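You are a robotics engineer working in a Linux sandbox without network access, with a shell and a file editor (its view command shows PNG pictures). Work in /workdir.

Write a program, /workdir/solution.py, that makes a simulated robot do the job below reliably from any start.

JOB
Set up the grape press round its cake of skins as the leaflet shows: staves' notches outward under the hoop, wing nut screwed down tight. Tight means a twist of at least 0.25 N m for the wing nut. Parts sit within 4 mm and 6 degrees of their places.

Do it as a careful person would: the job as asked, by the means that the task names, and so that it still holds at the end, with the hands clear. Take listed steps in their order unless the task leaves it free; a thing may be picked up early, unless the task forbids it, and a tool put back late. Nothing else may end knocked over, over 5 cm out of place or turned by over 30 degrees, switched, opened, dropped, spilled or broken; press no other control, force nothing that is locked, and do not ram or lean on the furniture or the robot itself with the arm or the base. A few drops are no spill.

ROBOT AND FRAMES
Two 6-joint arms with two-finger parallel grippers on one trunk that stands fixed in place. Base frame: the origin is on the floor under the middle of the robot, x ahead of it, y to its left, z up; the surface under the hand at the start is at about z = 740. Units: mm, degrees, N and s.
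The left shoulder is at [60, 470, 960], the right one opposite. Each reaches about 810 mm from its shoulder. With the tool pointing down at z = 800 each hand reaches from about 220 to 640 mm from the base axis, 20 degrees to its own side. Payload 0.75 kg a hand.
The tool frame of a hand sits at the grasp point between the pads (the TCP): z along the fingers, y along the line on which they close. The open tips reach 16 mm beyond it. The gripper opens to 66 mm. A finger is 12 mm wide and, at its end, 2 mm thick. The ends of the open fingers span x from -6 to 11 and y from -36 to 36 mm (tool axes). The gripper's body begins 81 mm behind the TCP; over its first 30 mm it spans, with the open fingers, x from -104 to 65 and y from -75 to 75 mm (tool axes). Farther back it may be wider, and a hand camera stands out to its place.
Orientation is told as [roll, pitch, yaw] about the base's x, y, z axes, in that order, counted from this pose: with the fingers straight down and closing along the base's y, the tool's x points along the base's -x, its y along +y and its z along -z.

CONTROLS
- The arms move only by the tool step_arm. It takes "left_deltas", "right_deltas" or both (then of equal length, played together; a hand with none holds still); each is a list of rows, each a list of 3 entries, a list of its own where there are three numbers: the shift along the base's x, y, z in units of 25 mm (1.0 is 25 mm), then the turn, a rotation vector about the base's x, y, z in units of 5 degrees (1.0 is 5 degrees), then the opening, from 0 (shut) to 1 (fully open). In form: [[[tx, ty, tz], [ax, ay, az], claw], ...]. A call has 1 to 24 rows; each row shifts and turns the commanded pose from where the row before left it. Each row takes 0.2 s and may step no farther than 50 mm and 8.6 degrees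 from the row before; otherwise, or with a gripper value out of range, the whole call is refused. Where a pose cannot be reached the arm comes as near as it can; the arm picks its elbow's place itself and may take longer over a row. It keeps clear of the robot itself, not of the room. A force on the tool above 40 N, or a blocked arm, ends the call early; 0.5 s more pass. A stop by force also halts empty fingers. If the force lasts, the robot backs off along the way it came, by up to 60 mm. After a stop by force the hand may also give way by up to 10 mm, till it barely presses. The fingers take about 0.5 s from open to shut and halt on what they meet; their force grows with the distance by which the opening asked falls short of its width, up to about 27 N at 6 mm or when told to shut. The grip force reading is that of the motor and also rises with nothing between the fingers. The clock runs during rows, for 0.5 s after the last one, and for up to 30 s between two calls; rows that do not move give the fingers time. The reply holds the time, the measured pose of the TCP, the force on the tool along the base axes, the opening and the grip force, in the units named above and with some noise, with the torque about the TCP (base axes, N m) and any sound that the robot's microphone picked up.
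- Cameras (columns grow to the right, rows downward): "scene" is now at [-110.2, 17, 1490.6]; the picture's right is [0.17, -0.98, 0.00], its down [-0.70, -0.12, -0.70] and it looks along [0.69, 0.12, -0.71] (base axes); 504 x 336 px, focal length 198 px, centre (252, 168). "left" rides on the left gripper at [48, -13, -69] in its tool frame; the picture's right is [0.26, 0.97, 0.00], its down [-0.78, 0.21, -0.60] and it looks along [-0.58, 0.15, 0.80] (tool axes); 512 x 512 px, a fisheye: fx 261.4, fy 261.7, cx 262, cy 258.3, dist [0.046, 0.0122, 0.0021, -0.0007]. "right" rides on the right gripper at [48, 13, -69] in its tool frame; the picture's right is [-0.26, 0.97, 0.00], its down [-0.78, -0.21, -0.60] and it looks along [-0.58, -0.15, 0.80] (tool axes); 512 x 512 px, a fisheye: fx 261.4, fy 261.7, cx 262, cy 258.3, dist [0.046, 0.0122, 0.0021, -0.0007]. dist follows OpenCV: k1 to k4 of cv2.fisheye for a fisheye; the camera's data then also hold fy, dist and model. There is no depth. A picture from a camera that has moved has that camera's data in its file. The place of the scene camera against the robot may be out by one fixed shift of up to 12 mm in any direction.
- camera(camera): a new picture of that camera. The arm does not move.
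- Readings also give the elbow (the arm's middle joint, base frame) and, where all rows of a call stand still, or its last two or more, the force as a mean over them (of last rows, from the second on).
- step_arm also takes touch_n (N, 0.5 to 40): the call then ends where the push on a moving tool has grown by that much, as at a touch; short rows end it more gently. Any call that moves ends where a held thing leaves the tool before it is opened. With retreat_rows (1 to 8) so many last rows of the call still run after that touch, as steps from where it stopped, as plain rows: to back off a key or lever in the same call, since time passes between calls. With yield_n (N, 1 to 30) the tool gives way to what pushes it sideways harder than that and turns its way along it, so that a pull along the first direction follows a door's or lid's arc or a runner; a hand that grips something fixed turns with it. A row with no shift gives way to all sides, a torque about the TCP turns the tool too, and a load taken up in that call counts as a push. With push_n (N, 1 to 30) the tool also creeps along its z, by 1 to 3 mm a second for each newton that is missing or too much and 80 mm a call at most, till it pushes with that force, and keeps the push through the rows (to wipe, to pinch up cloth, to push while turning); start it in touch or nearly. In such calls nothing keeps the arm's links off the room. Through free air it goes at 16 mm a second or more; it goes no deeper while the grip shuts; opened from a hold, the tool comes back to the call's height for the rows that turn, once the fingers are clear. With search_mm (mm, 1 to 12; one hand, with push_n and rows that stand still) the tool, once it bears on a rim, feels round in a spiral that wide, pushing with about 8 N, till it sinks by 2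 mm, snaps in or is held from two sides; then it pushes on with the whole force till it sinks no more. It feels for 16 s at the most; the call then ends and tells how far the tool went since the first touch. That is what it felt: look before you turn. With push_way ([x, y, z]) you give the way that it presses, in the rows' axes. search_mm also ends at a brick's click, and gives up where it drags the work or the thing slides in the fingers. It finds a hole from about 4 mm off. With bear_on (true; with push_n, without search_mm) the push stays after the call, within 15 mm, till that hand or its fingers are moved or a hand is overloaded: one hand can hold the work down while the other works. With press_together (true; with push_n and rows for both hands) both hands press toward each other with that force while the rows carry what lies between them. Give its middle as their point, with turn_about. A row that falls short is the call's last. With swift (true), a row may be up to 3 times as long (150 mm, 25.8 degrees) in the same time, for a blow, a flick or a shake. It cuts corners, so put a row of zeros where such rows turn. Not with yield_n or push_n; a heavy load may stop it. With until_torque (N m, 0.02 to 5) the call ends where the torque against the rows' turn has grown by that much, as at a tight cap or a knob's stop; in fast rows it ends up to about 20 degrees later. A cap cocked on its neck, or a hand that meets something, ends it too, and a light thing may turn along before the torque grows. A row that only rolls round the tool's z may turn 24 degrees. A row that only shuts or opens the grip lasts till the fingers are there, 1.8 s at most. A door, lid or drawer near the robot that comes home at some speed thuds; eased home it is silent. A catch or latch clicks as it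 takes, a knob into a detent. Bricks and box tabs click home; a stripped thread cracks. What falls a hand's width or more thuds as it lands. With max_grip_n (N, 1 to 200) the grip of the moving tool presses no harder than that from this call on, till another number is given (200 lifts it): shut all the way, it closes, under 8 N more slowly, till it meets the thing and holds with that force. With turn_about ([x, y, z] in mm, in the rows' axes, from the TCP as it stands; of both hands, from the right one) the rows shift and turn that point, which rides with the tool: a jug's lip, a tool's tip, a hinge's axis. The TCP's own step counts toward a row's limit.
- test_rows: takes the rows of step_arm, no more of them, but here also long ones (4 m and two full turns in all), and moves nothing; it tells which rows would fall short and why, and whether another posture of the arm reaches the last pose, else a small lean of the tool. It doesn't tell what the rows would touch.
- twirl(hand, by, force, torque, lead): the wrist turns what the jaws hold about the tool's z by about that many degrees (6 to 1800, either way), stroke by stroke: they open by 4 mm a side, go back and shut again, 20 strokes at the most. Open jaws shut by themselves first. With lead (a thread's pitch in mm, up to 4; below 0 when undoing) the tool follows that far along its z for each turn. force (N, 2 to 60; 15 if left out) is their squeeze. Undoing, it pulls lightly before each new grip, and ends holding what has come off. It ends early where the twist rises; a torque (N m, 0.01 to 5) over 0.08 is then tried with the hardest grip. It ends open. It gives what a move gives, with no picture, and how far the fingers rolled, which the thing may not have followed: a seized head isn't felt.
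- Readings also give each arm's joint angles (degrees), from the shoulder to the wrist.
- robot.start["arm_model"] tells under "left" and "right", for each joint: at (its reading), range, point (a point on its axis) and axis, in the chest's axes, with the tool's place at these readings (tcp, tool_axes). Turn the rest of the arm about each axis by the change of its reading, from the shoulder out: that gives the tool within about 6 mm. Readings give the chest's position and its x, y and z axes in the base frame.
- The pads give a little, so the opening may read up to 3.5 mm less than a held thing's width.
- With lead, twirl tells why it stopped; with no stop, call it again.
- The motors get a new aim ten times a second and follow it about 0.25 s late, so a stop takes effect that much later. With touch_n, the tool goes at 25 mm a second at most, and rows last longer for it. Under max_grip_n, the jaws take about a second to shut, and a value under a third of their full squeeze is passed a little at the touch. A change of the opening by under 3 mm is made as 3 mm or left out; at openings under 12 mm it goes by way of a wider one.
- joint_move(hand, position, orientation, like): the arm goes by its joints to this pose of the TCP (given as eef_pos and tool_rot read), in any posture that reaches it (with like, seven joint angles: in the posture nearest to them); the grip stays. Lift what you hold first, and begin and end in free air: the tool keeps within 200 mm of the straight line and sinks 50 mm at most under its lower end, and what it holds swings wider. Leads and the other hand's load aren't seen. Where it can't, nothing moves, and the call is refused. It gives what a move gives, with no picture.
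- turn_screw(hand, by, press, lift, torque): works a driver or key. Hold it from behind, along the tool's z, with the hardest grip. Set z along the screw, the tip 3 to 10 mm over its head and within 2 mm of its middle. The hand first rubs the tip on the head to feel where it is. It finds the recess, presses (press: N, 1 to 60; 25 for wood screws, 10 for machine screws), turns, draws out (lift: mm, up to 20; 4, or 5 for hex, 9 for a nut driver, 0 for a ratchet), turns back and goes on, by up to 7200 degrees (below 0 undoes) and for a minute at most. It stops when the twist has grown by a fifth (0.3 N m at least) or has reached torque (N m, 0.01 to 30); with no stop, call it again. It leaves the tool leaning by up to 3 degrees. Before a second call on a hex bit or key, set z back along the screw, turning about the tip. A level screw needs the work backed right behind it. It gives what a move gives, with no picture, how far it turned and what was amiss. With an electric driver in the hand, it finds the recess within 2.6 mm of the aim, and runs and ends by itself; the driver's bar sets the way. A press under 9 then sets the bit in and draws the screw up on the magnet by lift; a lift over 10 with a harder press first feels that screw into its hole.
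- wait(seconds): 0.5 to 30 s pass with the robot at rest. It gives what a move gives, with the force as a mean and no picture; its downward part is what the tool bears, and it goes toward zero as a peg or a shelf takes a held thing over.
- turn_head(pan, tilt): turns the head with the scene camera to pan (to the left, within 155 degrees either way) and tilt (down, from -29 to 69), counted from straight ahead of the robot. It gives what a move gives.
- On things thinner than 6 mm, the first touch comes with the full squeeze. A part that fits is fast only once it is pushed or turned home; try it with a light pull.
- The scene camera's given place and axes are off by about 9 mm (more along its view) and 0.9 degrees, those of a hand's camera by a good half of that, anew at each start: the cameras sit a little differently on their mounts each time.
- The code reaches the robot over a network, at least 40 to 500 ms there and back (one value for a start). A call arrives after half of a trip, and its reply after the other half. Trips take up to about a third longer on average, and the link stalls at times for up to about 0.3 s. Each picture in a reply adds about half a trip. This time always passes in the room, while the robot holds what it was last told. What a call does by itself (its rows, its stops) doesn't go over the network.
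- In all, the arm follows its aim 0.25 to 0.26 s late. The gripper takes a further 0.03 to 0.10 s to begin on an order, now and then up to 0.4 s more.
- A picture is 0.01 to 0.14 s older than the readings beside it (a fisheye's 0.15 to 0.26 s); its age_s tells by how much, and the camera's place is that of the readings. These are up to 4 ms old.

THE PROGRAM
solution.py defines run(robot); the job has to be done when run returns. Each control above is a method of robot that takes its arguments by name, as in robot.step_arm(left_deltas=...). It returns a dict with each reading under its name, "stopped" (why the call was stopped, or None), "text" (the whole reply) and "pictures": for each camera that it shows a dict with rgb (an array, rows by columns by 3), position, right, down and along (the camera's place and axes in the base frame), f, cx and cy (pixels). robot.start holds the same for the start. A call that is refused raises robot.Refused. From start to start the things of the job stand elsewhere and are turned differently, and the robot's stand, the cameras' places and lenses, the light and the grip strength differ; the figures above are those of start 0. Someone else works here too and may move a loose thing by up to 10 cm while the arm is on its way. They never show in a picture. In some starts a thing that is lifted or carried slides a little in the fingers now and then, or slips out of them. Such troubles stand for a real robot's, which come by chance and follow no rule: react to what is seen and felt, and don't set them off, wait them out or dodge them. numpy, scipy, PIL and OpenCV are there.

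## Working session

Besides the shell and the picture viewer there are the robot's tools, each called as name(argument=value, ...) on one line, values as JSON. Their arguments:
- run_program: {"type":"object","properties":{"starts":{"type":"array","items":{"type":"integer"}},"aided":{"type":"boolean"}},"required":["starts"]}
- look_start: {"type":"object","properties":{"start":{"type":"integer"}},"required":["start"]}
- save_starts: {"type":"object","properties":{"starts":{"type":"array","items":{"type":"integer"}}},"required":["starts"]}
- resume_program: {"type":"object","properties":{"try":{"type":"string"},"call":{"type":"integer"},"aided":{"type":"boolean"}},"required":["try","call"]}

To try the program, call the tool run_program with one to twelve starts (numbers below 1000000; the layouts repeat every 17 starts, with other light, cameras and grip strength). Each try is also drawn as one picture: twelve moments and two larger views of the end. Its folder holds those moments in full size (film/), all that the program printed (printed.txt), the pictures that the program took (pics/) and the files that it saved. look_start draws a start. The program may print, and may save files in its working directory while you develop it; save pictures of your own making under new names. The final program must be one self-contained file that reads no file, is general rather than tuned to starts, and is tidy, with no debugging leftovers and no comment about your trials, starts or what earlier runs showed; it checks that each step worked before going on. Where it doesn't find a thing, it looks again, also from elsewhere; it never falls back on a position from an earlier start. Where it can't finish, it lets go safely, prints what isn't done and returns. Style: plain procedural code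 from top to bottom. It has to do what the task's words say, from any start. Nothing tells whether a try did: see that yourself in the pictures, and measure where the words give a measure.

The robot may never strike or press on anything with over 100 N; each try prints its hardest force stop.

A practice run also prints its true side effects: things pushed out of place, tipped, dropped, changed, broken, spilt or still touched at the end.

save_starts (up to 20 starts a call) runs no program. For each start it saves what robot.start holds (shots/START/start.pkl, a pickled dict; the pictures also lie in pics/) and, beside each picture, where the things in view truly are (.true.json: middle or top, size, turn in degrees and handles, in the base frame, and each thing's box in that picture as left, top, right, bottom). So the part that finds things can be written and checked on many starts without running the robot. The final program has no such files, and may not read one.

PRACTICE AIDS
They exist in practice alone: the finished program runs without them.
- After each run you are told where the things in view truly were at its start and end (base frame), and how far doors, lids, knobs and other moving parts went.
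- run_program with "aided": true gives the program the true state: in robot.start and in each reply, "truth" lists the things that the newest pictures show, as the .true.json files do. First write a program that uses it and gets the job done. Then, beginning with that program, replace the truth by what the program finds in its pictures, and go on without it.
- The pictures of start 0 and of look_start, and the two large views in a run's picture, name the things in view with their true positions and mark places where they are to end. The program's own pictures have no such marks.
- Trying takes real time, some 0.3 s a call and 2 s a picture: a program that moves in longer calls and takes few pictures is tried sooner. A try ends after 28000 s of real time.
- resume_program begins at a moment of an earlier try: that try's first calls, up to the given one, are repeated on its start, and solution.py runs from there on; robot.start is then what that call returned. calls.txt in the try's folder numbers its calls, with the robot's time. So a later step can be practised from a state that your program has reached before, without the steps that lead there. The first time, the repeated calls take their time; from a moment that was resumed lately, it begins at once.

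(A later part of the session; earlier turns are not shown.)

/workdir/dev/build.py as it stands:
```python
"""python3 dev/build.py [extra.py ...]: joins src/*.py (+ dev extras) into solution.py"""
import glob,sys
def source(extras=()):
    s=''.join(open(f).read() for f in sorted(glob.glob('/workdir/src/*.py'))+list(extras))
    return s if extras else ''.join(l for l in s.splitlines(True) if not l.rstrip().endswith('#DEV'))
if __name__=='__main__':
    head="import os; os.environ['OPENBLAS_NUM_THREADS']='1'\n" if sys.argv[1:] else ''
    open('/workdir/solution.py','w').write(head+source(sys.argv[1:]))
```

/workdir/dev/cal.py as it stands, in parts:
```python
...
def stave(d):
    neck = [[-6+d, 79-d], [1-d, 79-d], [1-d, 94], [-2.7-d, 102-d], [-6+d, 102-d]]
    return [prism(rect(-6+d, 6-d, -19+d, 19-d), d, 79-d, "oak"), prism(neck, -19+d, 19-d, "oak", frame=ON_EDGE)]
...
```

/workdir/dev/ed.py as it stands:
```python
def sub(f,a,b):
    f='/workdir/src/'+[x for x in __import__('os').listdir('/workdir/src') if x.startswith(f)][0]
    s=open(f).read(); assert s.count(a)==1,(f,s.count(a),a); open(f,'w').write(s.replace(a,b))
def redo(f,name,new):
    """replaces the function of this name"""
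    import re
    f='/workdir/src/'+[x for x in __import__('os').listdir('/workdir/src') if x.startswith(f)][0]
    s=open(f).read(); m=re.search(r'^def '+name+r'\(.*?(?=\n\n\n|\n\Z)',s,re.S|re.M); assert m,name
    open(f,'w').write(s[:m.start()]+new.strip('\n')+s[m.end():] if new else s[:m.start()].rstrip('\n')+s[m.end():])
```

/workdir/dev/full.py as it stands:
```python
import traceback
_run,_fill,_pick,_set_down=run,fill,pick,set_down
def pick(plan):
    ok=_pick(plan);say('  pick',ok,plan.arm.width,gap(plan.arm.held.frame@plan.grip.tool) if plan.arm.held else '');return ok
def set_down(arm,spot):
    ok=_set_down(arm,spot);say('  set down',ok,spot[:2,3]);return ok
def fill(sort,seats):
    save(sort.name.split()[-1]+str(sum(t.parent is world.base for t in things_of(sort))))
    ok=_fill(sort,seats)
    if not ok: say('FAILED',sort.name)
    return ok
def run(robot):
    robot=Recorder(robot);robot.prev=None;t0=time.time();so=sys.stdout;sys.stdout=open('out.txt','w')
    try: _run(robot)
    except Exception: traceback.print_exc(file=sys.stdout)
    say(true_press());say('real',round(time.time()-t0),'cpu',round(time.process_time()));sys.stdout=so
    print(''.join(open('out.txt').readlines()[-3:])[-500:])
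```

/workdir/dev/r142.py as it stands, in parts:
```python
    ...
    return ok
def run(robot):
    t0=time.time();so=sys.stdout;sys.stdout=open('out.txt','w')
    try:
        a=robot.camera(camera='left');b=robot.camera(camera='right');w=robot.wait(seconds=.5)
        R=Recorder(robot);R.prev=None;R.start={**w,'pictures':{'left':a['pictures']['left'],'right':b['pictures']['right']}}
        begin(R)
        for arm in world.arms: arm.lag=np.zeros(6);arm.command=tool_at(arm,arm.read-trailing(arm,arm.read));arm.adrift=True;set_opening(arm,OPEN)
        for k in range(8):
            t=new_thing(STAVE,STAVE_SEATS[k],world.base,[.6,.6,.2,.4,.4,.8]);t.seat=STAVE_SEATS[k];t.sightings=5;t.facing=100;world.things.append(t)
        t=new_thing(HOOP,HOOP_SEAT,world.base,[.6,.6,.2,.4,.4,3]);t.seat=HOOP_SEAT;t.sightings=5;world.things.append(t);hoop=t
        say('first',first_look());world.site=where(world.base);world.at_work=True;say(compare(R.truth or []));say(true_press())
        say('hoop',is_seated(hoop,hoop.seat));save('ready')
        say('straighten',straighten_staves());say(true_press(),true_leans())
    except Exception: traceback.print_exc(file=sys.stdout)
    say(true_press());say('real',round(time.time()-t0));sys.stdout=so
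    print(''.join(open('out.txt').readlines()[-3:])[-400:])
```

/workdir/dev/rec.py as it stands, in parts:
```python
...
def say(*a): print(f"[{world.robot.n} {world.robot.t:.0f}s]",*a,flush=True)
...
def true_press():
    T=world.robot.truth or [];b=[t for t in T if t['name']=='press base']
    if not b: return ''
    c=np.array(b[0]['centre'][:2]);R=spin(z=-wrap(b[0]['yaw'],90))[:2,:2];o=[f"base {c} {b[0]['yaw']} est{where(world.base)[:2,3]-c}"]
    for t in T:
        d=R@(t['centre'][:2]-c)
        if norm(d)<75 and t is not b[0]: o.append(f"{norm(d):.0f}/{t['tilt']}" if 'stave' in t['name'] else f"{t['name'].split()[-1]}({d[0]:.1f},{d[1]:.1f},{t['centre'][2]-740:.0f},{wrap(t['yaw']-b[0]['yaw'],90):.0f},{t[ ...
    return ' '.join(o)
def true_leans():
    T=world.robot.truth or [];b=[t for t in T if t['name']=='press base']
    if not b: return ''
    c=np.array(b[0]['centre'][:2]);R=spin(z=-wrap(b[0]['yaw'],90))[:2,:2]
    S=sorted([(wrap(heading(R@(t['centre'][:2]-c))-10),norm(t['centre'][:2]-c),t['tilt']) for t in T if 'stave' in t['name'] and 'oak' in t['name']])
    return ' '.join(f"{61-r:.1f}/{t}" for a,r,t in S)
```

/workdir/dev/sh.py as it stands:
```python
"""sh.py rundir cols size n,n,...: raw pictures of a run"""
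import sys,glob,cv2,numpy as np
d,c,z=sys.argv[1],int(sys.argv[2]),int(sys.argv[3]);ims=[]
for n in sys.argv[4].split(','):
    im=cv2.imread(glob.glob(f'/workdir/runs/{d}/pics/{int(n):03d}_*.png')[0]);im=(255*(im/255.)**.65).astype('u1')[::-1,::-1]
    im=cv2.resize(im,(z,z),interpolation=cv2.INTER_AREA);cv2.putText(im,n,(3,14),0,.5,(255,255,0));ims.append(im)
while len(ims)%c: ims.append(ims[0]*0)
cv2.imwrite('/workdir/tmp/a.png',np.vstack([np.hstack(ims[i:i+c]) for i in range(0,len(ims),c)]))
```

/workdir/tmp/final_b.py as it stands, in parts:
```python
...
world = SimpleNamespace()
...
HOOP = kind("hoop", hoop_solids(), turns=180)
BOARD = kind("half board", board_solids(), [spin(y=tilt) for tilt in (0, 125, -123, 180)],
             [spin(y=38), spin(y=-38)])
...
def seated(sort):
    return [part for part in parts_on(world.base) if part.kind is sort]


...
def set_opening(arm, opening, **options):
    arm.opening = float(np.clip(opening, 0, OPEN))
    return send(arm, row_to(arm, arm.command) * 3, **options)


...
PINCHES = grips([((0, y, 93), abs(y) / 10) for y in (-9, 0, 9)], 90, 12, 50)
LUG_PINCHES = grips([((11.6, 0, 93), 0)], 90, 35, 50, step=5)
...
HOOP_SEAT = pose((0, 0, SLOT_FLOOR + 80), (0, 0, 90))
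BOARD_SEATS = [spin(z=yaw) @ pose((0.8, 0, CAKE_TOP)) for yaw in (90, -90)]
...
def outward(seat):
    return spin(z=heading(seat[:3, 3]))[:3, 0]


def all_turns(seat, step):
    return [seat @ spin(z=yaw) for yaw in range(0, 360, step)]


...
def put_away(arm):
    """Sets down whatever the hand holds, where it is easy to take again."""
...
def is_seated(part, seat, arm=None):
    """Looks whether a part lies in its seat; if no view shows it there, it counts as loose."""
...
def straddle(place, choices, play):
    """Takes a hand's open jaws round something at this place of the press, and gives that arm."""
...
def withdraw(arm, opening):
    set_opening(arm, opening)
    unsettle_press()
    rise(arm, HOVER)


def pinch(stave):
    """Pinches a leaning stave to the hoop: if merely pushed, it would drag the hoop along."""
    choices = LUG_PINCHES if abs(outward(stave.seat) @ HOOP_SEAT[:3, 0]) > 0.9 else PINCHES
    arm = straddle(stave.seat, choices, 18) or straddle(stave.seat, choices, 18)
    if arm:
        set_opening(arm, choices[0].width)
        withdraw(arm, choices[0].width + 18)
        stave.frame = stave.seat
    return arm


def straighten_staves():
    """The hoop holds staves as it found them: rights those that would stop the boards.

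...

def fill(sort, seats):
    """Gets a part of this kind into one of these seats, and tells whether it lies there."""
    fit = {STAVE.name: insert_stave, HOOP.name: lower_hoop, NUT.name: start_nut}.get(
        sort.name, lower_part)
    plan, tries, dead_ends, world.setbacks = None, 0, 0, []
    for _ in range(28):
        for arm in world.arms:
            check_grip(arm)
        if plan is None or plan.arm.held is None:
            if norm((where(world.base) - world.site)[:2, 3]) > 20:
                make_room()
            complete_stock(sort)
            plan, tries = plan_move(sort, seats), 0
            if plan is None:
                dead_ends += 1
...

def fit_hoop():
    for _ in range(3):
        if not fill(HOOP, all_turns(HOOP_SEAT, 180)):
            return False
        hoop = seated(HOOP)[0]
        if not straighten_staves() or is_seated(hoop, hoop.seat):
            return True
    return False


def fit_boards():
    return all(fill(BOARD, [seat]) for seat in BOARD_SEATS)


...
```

resume_program(try="055_start142", call=575, aided=true)

```text
start 142: the program ran to its end; ended at 1489 s after 83 calls; force stops 0; side effects: none; picture: runs/057_start142/film.png
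truly, at the start (base frame, mm): press base middle [474.0, -84.0, 840.0], turned -92.0 degrees; oak stave middle [543.0, 133.0, 791.0], turned -8.0 degrees; oak stave middle [585.0, 94.0, 791.0], turned 31.0 degrees; oak stave middle [648.0, 112.0, 791.0], turned 65.0 degrees; oak stave middle [535.0, 263.0, 791.0], turned -160.0 degrees; oak stave middle [364.0, 361.0, 791.0], turned -176.0 degrees; oak stave middle [335.0, -104.0, 791.0], turned 146.0 degrees; oak stave middle [644.0, -39.0, 791.0], turned 52.0 degrees; oak stave middle [582.0, 339.0, 791.0], turned -10.0 degrees; iron hoop middle [380.0, -343.0, 749.0], turned -87.0 degrees; half board middle [594.0, -246.0, 760.0], turned -74.0 degrees; dark block middle [635.0, -395.0, 752.0], turned -62.0 degrees; half board middle [527.0, -359.0, 760.0], turned 70.0 degrees; dark block middle [721.0, -521.0, 752.0], turned 103.0 degrees; pressure plate middle [397.0, -578.0, 750.0], turned 134.0 degrees; wing nut middle [623.0, -111.0, 757.0], turned -115.0 degrees
truly, at the end (base frame, mm): press base middle [474.0, -84.0, 840.0], turned -92.0 degrees; oak stave middle [433.0, -39.0, 817.0], turned 133.0 degrees; oak stave middle [429.0, -125.0, 817.0], turned -137.0 degrees; oak stave middle [413.0, -81.0, 817.0], turned 178.0 degrees; oak stave middle [472.0, -145.0, 817.0], turned -92.0 degrees; oak stave middle [519.0, -42.0, 817.0], turned 43.0 degrees; oak stave middle [515.0, -129.0, 817.0], turned -47.0 degrees; oak stave middle [535.0, -86.0, 817.0], turned -2.0 degrees; oak stave middle [477.0, -23.0, 817.0], turned 88.0 degrees; iron hoop middle [474.0, -84.0, 855.0], turned 89.0 degrees; half board middle [594.0, -246.0, 760.0], turned -74.0 degrees; dark block middle [635.0, -395.0, 752.0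], turned -62.0 degrees; half board middle [527.0, -359.0, 760.0], turned 70.0 degrees; dark block middle [721.0, -521.0, 752.0], turned 103.0 degrees; pressure plate middle [397.0, -578.0, 750.0], turned 134.0 degrees; wing nut middle [623.0, -111.0, 757.0], turned -115.0 degrees
[80 1489s] base [474. -84.] -92.0 est[-0.3  3.3] 61/0 61/0 61/0 61/0 62/0 61/0 61/0 61/0 hoop(0.0,0.0,115,1,0) 0.1/0 -0.0/0 0.1/0 -0.0/0 -0.6/0 -0.1/0 0.1/0 -0.1/0
[80 1489s] base [474. -84.] -92.0 est[-0.3  3.3] 61/0 61/0 61/0 61/0 62/0 61/0 61/0 61/0 hoop(0.0,0.0,115,1,0)
[80 1489s] real 204
```

```bash
cd /workdir; cp tmp/final_b.py solution.py; cat runs/057_start142/out.txt | cut -c1-330
```

```text
[47 1410s] first True
[47 1410s] pr(1,5,-0) st(0,5,-0)f100 st(-1,3,-0)f100 st(1,4,-0)f100 st(1,4,-0)f100 st(1,6,-0)f100 st(1,5,-0)f100 st(1,5,-0)f100 st(0,5,-0)f100 ho(1,5,-1) ha(2,5,-0) bl(3,5,1) ha(3,3,0) bl(4,5,0) pr(5,2,0) wi(2,6,-0) rack[431. 193.]#3 leaf[ 701. -163.]#6 jug[ 852. -487.]#1
[47 1410s] base [474. -84.] -92.0 est[0.8 4.6] 61/0 59/3 61/0 60/1 61/0 61/0 61/0 61/0 hoop(0.0,0.0,115,2,0)
[50 1416s]   seated? [ 0.1  0.2 -0.7 -0.3  0.2  2. ] ('true-base', array([  0.,   0., 115.]), 90.0, 0, 'est', array([ -0.4,   0.4, 114.3]))
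[50 1416s] hoop True
[50 1416s] checkpoint ready
[62 1455s]   leans 0 [ 4.4 -2.3  0.4  0.4  0.5  0.4  0.3  0.1] 2.3/3 1.0/1 0.1/0 -0.0/0 0.1/0 -0.1/0 0.1/0 -0.1/0
[71 1475s]     settle False right [ 1.  -0.3  0.7] base [-0.7  0.2 -1. ] [-0.1  0.1  0.1] [0.3 1.2 1.2] False 30.0
[73 1477s]     settle True right [-0.2  0.8  0.1] base [0.7 0.4 0. ] [ 0.1  0.  -0.2] [-0.5  0.6  0.7] False 30.0
[74 1477s]     settle True right [-0.2  0.7 -0. ] base [0.6 0.3 0.1] [ 0.   0.1 -0.2] [-0.5  0.6  0.7] False 30.0
[74 1477s]   astride right 1.8 [ 0.  0. 93.] [-0.2  0.7  0.   0.   0.1 -0.2] [-0.5  0.6  0.7]
[80 1489s]   leans 0 [ 0.5  0.3  0.2 -0.  -0.2  0.   0.3  0.4] 0.1/0 -0.0/0 0.1/0 -0.0/0 -0.6/0 -0.1/0 0.1/0 -0.1/0
[80 1489s] straighten True
[80 1489s] base [474. -84.] -92.0 est[-0.3  3.3] 61/0 61/0 61/0 61/0 62/0 61/0 61/0 61/0 hoop(0.0,0.0,115,1,0) 0.1/0 -0.0/0 0.1/0 -0.0/0 -0.6/0 -0.1/0 0.1/0 -0.1/0
[80 1489s] base [474. -84.] -92.0 est[-0.3  3.3] 61/0 61/0 61/0 61/0 62/0 61/0 61/0 61/0 hoop(0.0,0.0,115,1,0)
[80 1489s] real 204
```

```bash
cd /workdir; ls runs/055_start142/pics | grep png | awk -F_ '$1>=600 && $1<=680' | tr '\n' ' '; cd dev; N=$(ls ../runs/055_start142/pics | grep png | awk -F_ '$1>=624 && $1<=665 {printf "%s,",$1}' | sed 's/,$//'); echo $N; python3 sh.py 055_start142 3 512 $N
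```

```text
600_right.png 606_left.png 608_left.png 612_left.png 623_left.png 630_right.png 633_right.png 644_right.png 648_right.png 659_right.png 664_right.png 666_right.png 668_right.png 676_right.png 679_right.png 630,633,644,648,659,664
```

View /workdir/tmp/a.png

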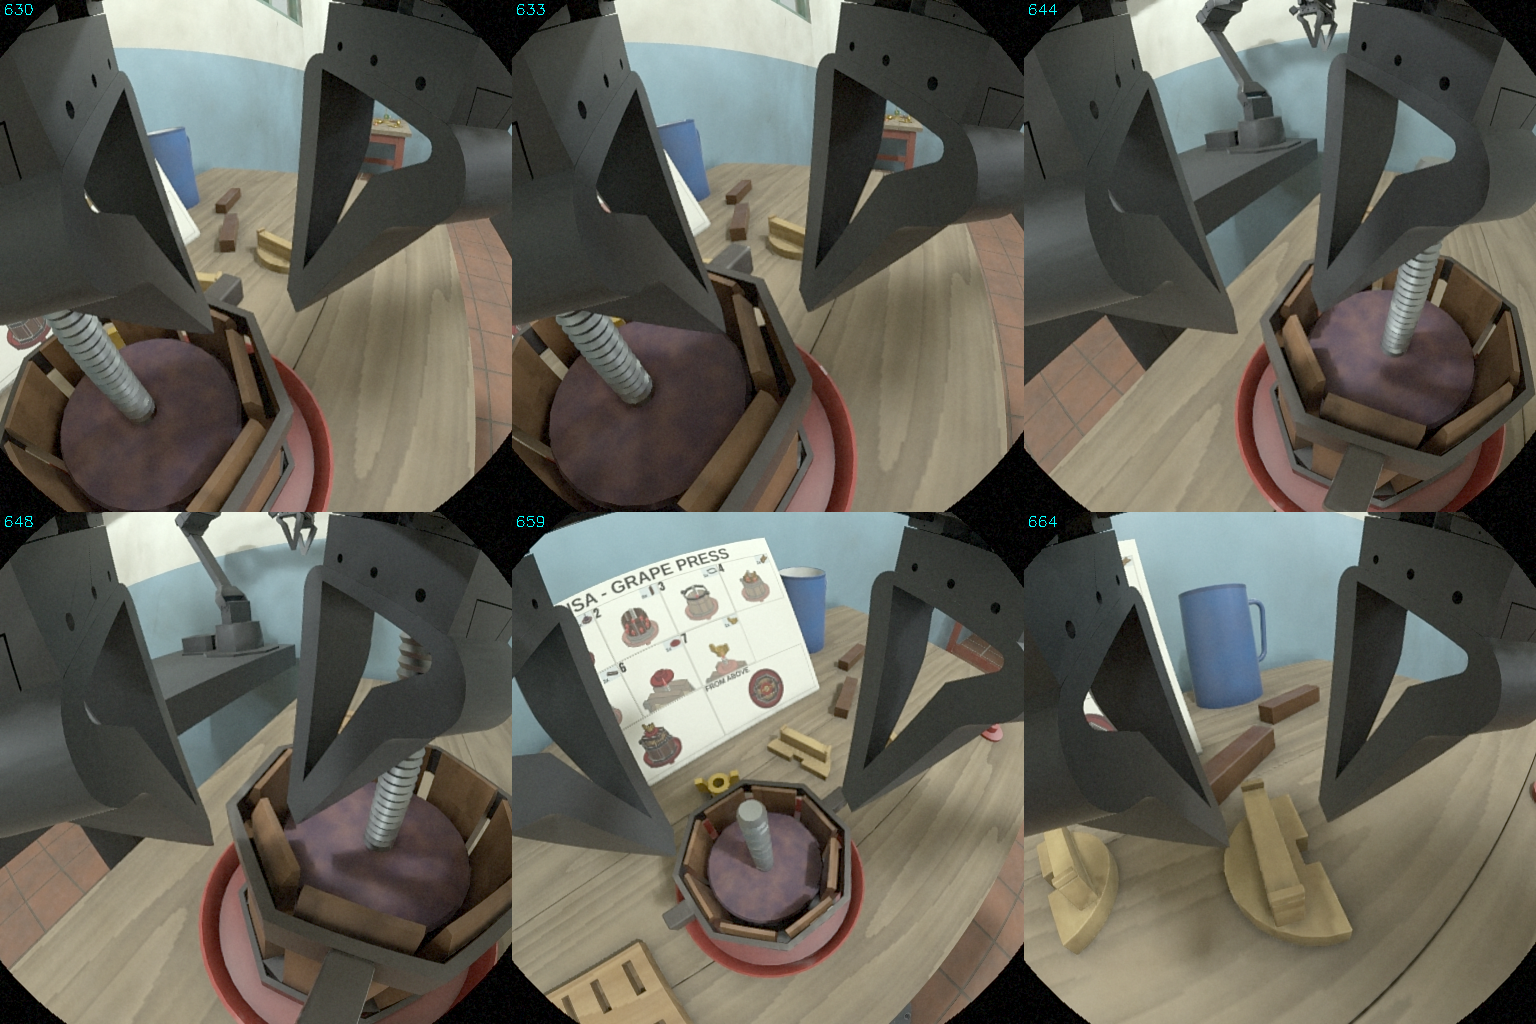

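```bash
cd /workdir; cmp solution.py tmp/final_b.py && echo restored; diff -r src tmp/src_055 && echo srcsame
cat > dev/e56.py <<'EOF'
from ed import *
redo('j_','pinch','''
def pinch(stave):
    """Pinches a leaning stave to the hoop: if merely pushed, it would drag the hoop along."""
    choices = LUG_PINCHES if abs(outward(stave.seat) @ HOOP_SEAT[:3, 0]) > 0.9 else PINCHES
    for play in (18, 28, 24):
        arm = straddle(stave.seat, choices, play)
        if arm:
            set_opening(arm, choices[0].width)
            withdraw(arm, choices[0].width + play)
            stave.frame = stave.seat
            return arm
    return None
''')
sub('j_','def fill(sort, seats):','def fill(sort, seats, rounds=28):')
sub('j_','    for _ in range(28):\n','    for _ in range(rounds):\n')
redo('z_','fit_hoop','''
def true_up_basket():
    """Rights the leaning staves, and tells whether the hoop is still in its place."""
    hoop = seated(HOOP)[0]
    return not straighten_staves() or is_seated(hoop, hoop.seat)


def fit_hoop():
    for _ in range(3):
        if not fill(HOOP, all_turns(HOOP_SEAT, 180)):
            return False
        if true_up_basket():
            return True
    return False
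''')
redo('z_','fit_boards','''
def fit_board(seat):
    """When a board won't go in, sets it aside and looks whether a stave leans in its way."""
    for rounds in (8, 12):
        if fill(BOARD, [seat], rounds):
            return True
        for arm in world.arms:
            put_away(arm)
        if not (true_up_basket() or fit_hoop()):
            return False
    return fill(BOARD, [seat])


def fit_boards():
    return all(fit_board(seat) for seat in BOARD_SEATS)
''')
EOF
cd dev && python3 e56.py && cd .. && diff -r tmp/src_055 src
python3 - <<'EOF'
s=open('/workdir/dev/full.py').read()
s=s.replace("def fill(sort,seats):","def fill(sort,seats,*a):").replace("ok=_fill(sort,seats)","ok=_fill(sort,seats,*a)")
open('/workdir/dev/full.py','w').write(s)
s=open('/workdir/dev/r142.py').read()
s=s.replace("say('straighten',straighten_staves());say(true_press(),true_leans())","say('boards',fit_boards());say(true_press(),true_leans())")
s=s.replace("def run(robot):","_straddle=straddle\ndef straddle(place,choices,play):\n    say('straddle',play);return None if play==18 else _straddle(place,choices,play)\ndef run(robot):")
open('/workdir/dev/r142b.py','w').write(s)
EOF
python3 dev/build.py dev/rec.py dev/full.py dev/r142b.py; python3 -c "import ast;ast.parse(open('solution.py').read())"
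```

```text
restored
srcsame
diff -r tmp/src_055/j_fit.py src/j_fit.py
224,229c224,231
<     arm = straddle(stave.seat, choices, 18) or straddle(stave.seat, choices, 18)
<     if arm:
<         set_opening(arm, choices[0].width)
<         withdraw(arm, choices[0].width + 18)
<         stave.frame = stave.seat
<     return arm
---
>     for play in (18, 28, 24):
>         arm = straddle(stave.seat, choices, play)
>         if arm:
>             set_opening(arm, choices[0].width)
>             withdraw(arm, choices[0].width + play)
>             stave.frame = stave.seat
>             return arm
>     return None
301c303
< def fill(sort, seats):
---
> def fill(sort, seats, rounds=28):
306c308
<     for _ in range(28):
---
>     for _ in range(rounds):
diff -r tmp/src_055/z_run.py src/z_run.py
55a56,61
> def true_up_basket():
>     """Rights the leaning staves, and tells whether the hoop is still in its place."""
>     hoop = seated(HOOP)[0]
>     return not straighten_staves() or is_seated(hoop, hoop.seat)
> 
> 
60,61c66
<         hoop = seated(HOOP)[0]
<         if not straighten_staves() or is_seated(hoop, hoop.seat):
---
>         if true_up_basket():
65a71,82
> def fit_board(seat):
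>     """When a board won't go in, sets it aside and looks whether a stave leans in its way."""
>     for rounds in (8, 12):
>         if fill(BOARD, [seat], rounds):
>             return True
>         for arm in world.arms:
>             put_away(arm)
>         if not (true_up_basket() or fit_hoop()):
>             return False
>     return fill(BOARD, [seat])
> 
> 
67c84
<     return all(fill(BOARD, [seat]) for seat in BOARD_SEATS)
---
>     return all(fit_board(seat) for seat in BOARD_SEATS)
```

resume_program(try="055_start142", call=575, aided=true)

```text
start 142: the program ran to its end; ended at 1816 s after 291 calls; force stops 0; side effects: none; picture: runs/058_start142/film.png
truly, at the start (base frame, mm): press base middle [474.0, -84.0, 840.0], turned -92.0 degrees; oak stave middle [543.0, 133.0, 791.0], turned -8.0 degrees; oak stave middle [585.0, 94.0, 791.0], turned 31.0 degrees; oak stave middle [648.0, 112.0, 791.0], turned 65.0 degrees; oak stave middle [535.0, 263.0, 791.0], turned -160.0 degrees; oak stave middle [364.0, 361.0, 791.0], turned -176.0 degrees; oak stave middle [335.0, -104.0, 791.0], turned 146.0 degrees; oak stave middle [644.0, -39.0, 791.0], turned 52.0 degrees; oak stave middle [582.0, 339.0, 791.0], turned -10.0 degrees; iron hoop middle [380.0, -343.0, 749.0], turned -87.0 degrees; half board middle [594.0, -246.0, 760.0], turned -74.0 degrees; dark block middle [635.0, -395.0, 752.0], turned -62.0 degrees; half board middle [527.0, -359.0, 760.0], turned 70.0 degrees; dark block middle [721.0, -521.0, 752.0], turned 103.0 degrees; pressure plate middle [397.0, -578.0, 750.0], turned 134.0 degrees; wing nut middle [623.0, -111.0, 757.0], turned -115.0 degrees
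truly, at the end (base frame, mm): press base middle [474.0, -84.0, 840.0], turned -92.0 degrees; oak stave middle [433.0, -39.0, 817.0], turned 133.0 degrees; oak stave middle [429.0, -125.0, 817.0], turned -137.0 degrees; oak stave middle [413.0, -81.0, 817.0], turned 178.0 degrees; oak stave middle [471.0, -145.0, 817.0], turned -92.0 degrees; oak stave middle [519.0, -43.0, 817.0], turned 43.0 degrees; oak stave middle [515.0, -129.0, 817.0], turned -47.0 degrees; oak stave middle [535.0, -87.0, 817.0], turned -2.0 degrees; oak stave middle [477.0, -23.0, 817.0], turned 88.0 degrees; iron hoop middle [474.0, -84.0, 855.0], turned 89.0 degrees; half board middle [473.0, -111.0, 860.0], turned -92.0 degrees; dark block middle [635.0, -395.0, 752.0], turned -62.0 degrees; half board middle [476.0, -55.0, 860.0], turned 87.0 degrees; dark block middle [721.0, -521.0, 752.0], turned 103.0 degrees; pressure plate middle [397.0, -578.0, 750.0], turned 134.0 degrees; stave holder middle [433.0, 188.0, 749.0], turned -90.0 degrees
[288 1816s] base [474. -84.] -92.0 est[-0.1  3.8] 61/0 61/0 61/0 61/0 61/0 61/0 61/0 61/0 hoop(0.0,0.0,115,1,0) board(-0.1,-27.0,120,0,0) board(1.0,29.1,120,-1,0) 0.1/0 -0.1/0 0.1/0 -0.1/0 0.1/0 -0.1/0 0.1/0 -0.1/0
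[288 1816s] base [474. -84.] -92.0 est[-0.1  3.8] 61/0 61/0 61/0 61/0 61/0 61/0 61/0 61/0 hoop(0.0,0.0,115,1,0) board(-0.1,-27.0,120,0,0) board(1.0,29.1,120,-1,0)
[288 1816s] real 827
```

```bash
cd /workdir; cp tmp/final_b.py solution.py; cat runs/058_start142/out.txt | cut -c1-240 | grep -v "^\[.*\]   aligned" | head -120
```

```text
[33 1370s] first True
[33 1370s] pr(1,4,0) st(-0,3,0)f100 st(-1,2,0)f100 st(1,2,0)f100 st(1,2,0)f100 st(0,4,0)f100 st(2,4,0)f100 st(1,4,0)f100 st(-0,4,0)f100 ho(0,4,-0) ha(2,4,0) bl(4,5,1) ha(4,2,0) bl(5,5,1) pr(5,1,0) wi(2,5,0) leaf[ 700. -165.]#5 rack[431. 192
[33 1370s] base [474. -84.] -92.0 est[0.8 3.3] 61/0 59/3 61/0 60/1 61/0 61/0 61/0 61/0 hoop(0.0,0.0,115,2,0)
[36 1377s]   seated? [-0.3  0.2 -0.  -0.   0.1  1.8] ('true-base', array([  0.,   0., 115.]), 90.0, 0, 'est', array([ -0.3,  -0.1, 115. ]))
[36 1377s] hoop True
[36 1377s] checkpoint ready
[36 1377s] checkpoint board0
[36 1377s] half board right 14 lean 20.0 way 0 0 22 cost 4.5  [ 530.  -356.2  758.9]
[49 1396s]   pick True 13.0 [ 0.6 -0.1 -1.1 -0.1  0.5 -0.2]
[56 1411s]   lower 23 [-0.5  0.2 21.7] [-0.3  0.7 21.9 -0.1 -0.4  0.4] [0.6 1.2 0.8]
[58 1414s]   lower 11 [ 1.7 -1.7 11.4] [ 1.6 -2.1 11.6 -0.6 -0.3 -0. ] [-1.8 -0.9  1.8]
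[60 1418s]   lower -1 [ 2.  -1.1  1.1] [ 1.6 -1.1  1.1 -0.4  0.1 -0.3] [-0.5  1.5  9.2]
[63 1423s]   seated? [ 1.6 -0.9  0.8 -1.   0.2 -0.1] ('true-base', array([  2.,  30., 120.]), 87.0, 0, 'est', array([  1.7,  29.2, 119.7]))
[63 1423s] checkpoint board1
[63 1423s] half board right 14 lean 20.0 way 0 0 22 cost 4.5  [ 595.6 -241.3  758.8]
[76 1442s]   pick True 13.0 [-0.6 -0.   0.5  0.   3.3 -0. ]
[82 1452s]   lower 23 [-1.9  2.1 28.7] [-2.1  2.  28.7  0.4  0.1 -0.3] [-2.6 -1.3  6.8]
[90 1463s]   lower 23 [-2.3  0.9 29. ] [-2.2  0.8 28.7  0.3  0.4 -0.2] [-1.1 -1.2  7.5]
[95 1470s]   lower 23 [-2.3  2.3 28.1] [-2.2  1.9 28.  -0.4  0.  -0.5] [ 0.2  0.3 10.6]
[104 1481s]   lower 23 [-2.4  1.6 28.2] [-2.1  1.1 27.9 -0.6  0.  -0.2] [-0.4  0.  11.6]
[111 1491s]   lower 23 [-2.3  1.2 29. ] [-2.   0.8 28.5 -0.1  0.1 -0.2] [-2.9 -2.1  8.4]
[115 1497s]   lower 23 [-2.2  2.  28.8] [-2.1  1.4 28.1 -0.5  0.1 -0.3] [-1.3  0.5 10.4]
[120 1504s]   lower 23 [-2.   1.9 28.5] [-2.1  1.1 28.  -0.7  0.  -0.1] [-1.4  0.2 11.4]
[125 1511s]   lower 23 [-1.6  1.1 29. ] [-2.   0.6 28.7 -0.2  0.2 -0.1] [-2.5 -0.3  9.9]
[132 1531s]   before release [ 0.6 -0.5  0.4 -0.   0.   0.4] [ 0.9 -0.9  1.3]
[135 1534s]   set down True [ 309.9 -339.1]
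[135 1534s] half board right 14 lean 30.0 way 0 0 22 cost 9.1  [ 335.6 -330.3  759.1]
[149 1550s]   pick True 13.0 [-0.8 -0.1 -0.6 -0.2  0.7 -0.2]
[156 1566s]   lower 23 [-2.3  1.4 29. ] [-2.2  0.6 29.   0.2  0.1  0.1] [-0.6 -2.5  8.2]
[161 1573s]   lower 23 [-2.2  0.9 29. ] [-2.1  0.8 29.   0.2  0.2  0.1] [-0.6  0.4  7.6]
[165 1579s]   lower 23 [-1.8  1.2 29.3] [-2.   0.9 29.2  0.4  0.3 -0.1] [-0.4 -1.3  7. ]
[171 1587s]   lower 23 [-1.8  1.2 28.9] [-2.   0.8 29.1  0.6  0.   0.3] [-0.4 -1.2  7.7]
[179 1598s]   lower 23 [-2.   2.1 28.8] [-2.1  1.6 28.4 -0.4 -0.2  0.1] [-2.5 -0.8  6.7]
[184 1605s]   lower 23 [-1.9  1.2 28.7] [-2.1  0.9 28.8 -0.  -0.1  0.2] [-2.2 -1.1  7.7]
[189 1612s]   lower 23 [-2.1  1.3 28.9] [-2.1  0.9 28.9  0.2  0.   0.1] [-1.8 -1.7  6.8]
[193 1618s]   lower 23 [-2.2  2.2 28.1] [-2.1  0.9 27.5 -1.6 -0.4  0.2] [0.1 1.6 8.2]
[199 1640s]   set down False [ 429.9 -279.1]
[199 1640s] FAILED half board
[199 1640s]   LOST
[212 1682s]   leans 0 [ 4.8  0.3 -0.6 -0.5 -0.4 -0.2  0.6  0.8] 2.3/3 -0.1/0 0.1/0 -0.1/0 0.1/0 -0.1/0 0.1/0 -0.1/0
[212 1682s] straddle 18
[212 1682s] straddle 28
[221 1705s]     settle True left [-0.3  0.4  0.2] base [0.5 0.  0. ] [ 0.1 -0.   0.1] [ 0.7 -0.5 -3.7] False 40.0
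[224 1708s]     settle True left [-0.1  0.7 -0.1] base [0.5 0.5 0.1] [-0.   0.1  0.1] [-3.5  7.7  0.8] False 40.0
[225 1708s]     settle True left [-0.4  0.6  0.1] base [0.7 0.1 0.2] [-0.1  0.1  0.1] [-3.5  7.7  0.8] False 40.0
[225 1708s]   astride left 1.8 [ 0.  0. 93.] [-0.4  0.6  0.1 -0.1  0.1  0.1] [-3.5  7.7  0.8]
[231 1719s]   leans 0 [ 0.3  2.5 -0.7 -0.8 -1.1  2.9  1.1  0.8] 0.1/0 0.9/0 0.1/0 -0.1/0 -0.6/0 -0.1/0 0.1/0 -0.1/0
[231 1719s] straddle 18
[231 1719s] straddle 28
[231 1719s] straddle 24
[231 1719s] straddle 18
[231 1719s] straddle 28
[237 1736s]     settle True right [0.3 0.3 0.3] base [-0.1  0.3 -0.4] [-0.2 -0.4 -0.2] [0.  0.7 1.4] False 63.0
[243 1743s]     settle False right [-1.1  0.6  0.4] base [1.2 0.5 0.3] [0.1 0.1 0.3] [ 0.8 -0.1 -2.3] False 63.0
[247 1747s]     settle True right [-0.   0.6 -0.5] base [-0.3  0.6  0.4] [-0.2 -0.   0. ] [ 4.1  3.6 -1.7] False 63.0
[247 1747s]   astride right 1.8 [11.6  0.  93. ] [-0.   0.5 -0.5 -0.2 -0.   0. ] [ 4.1  3.6 -1.7]
[253 1757s]   leans 0 [ 0.9  0.3  0.1 -0.1 -0.9 -0.4  0.   0.5] 0.1/0 -0.1/0 0.1/0 -0.1/0 -0.6/1 -0.1/0 0.1/0 -0.1/0
[256 1763s]   seated? [ 0.8 -0.1  0.5 -0.2  1.   0.8] ('true-base', array([  0.,   1., 115.]), 89.0, 0, 'est', array([ -0.2,   0.8, 115.5]))
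[256 1763s] checkpoint board1
[256 1763s] half board right 14 lean 20.0 way 0 0 22 cost 4.8  [ 454.8 -274.1  759.2]
[273 1787s]   pick True 13.0 [-0.6  0.1  0.   0.4  0.2  0.1]
[281 1804s]   lower 23 [-1.7 -0.3 21.7] [-1.9 -0.5 22.  -0.2  0.1  0.1] [-0.7 -0.7  1.1]
[283 1808s]   lower 11 [-0.3 -0.  10.4] [-0.4  0.3 10.4 -0.2  0.3  0.3] [0.6 0.8 1.1]
[285 1811s]   lower -1 [-0.9  1.2  0.7] [-0.8  1.1  0.5  0.5  0.1 -0.1] [-1.2 -1.1  3.9]
[288 1816s]   seated? [-0.5  0.8  0.2  0.5  0.2 -0.2] ('true-base', array([ -1., -27., 120.]), -92.0, 0, 'est', array([ -0.3, -27.1, 119.1]))
[288 1816s] boards True
[288 1816s] base [474. -84.] -92.0 est[-0.1  3.8] 61/0 61/0 61/0 61/0 61/0 61/0 61/0 61/0 hoop(0.0,0.0,115,1,0) board(-0.1,-27.0,120,0,0) board(1.0,29.1,120,-1,0) 0.1/0 -0.1/0 0.1/0 -0.1/0 0.1/0 -0.1/0 0.1/0 -0.1/0
[288 1816s] base [474. -84.] -92.0 est[-0.1  3.8] 61/0 61/0 61/0 61/0 61/0 61/0 61/0 61/0 hoop(0.0,0.0,115,1,0) board(-0.1,-27.0,120,0,0) board(1.0,29.1,120,-1,0)
[288 1816s] real 827
```

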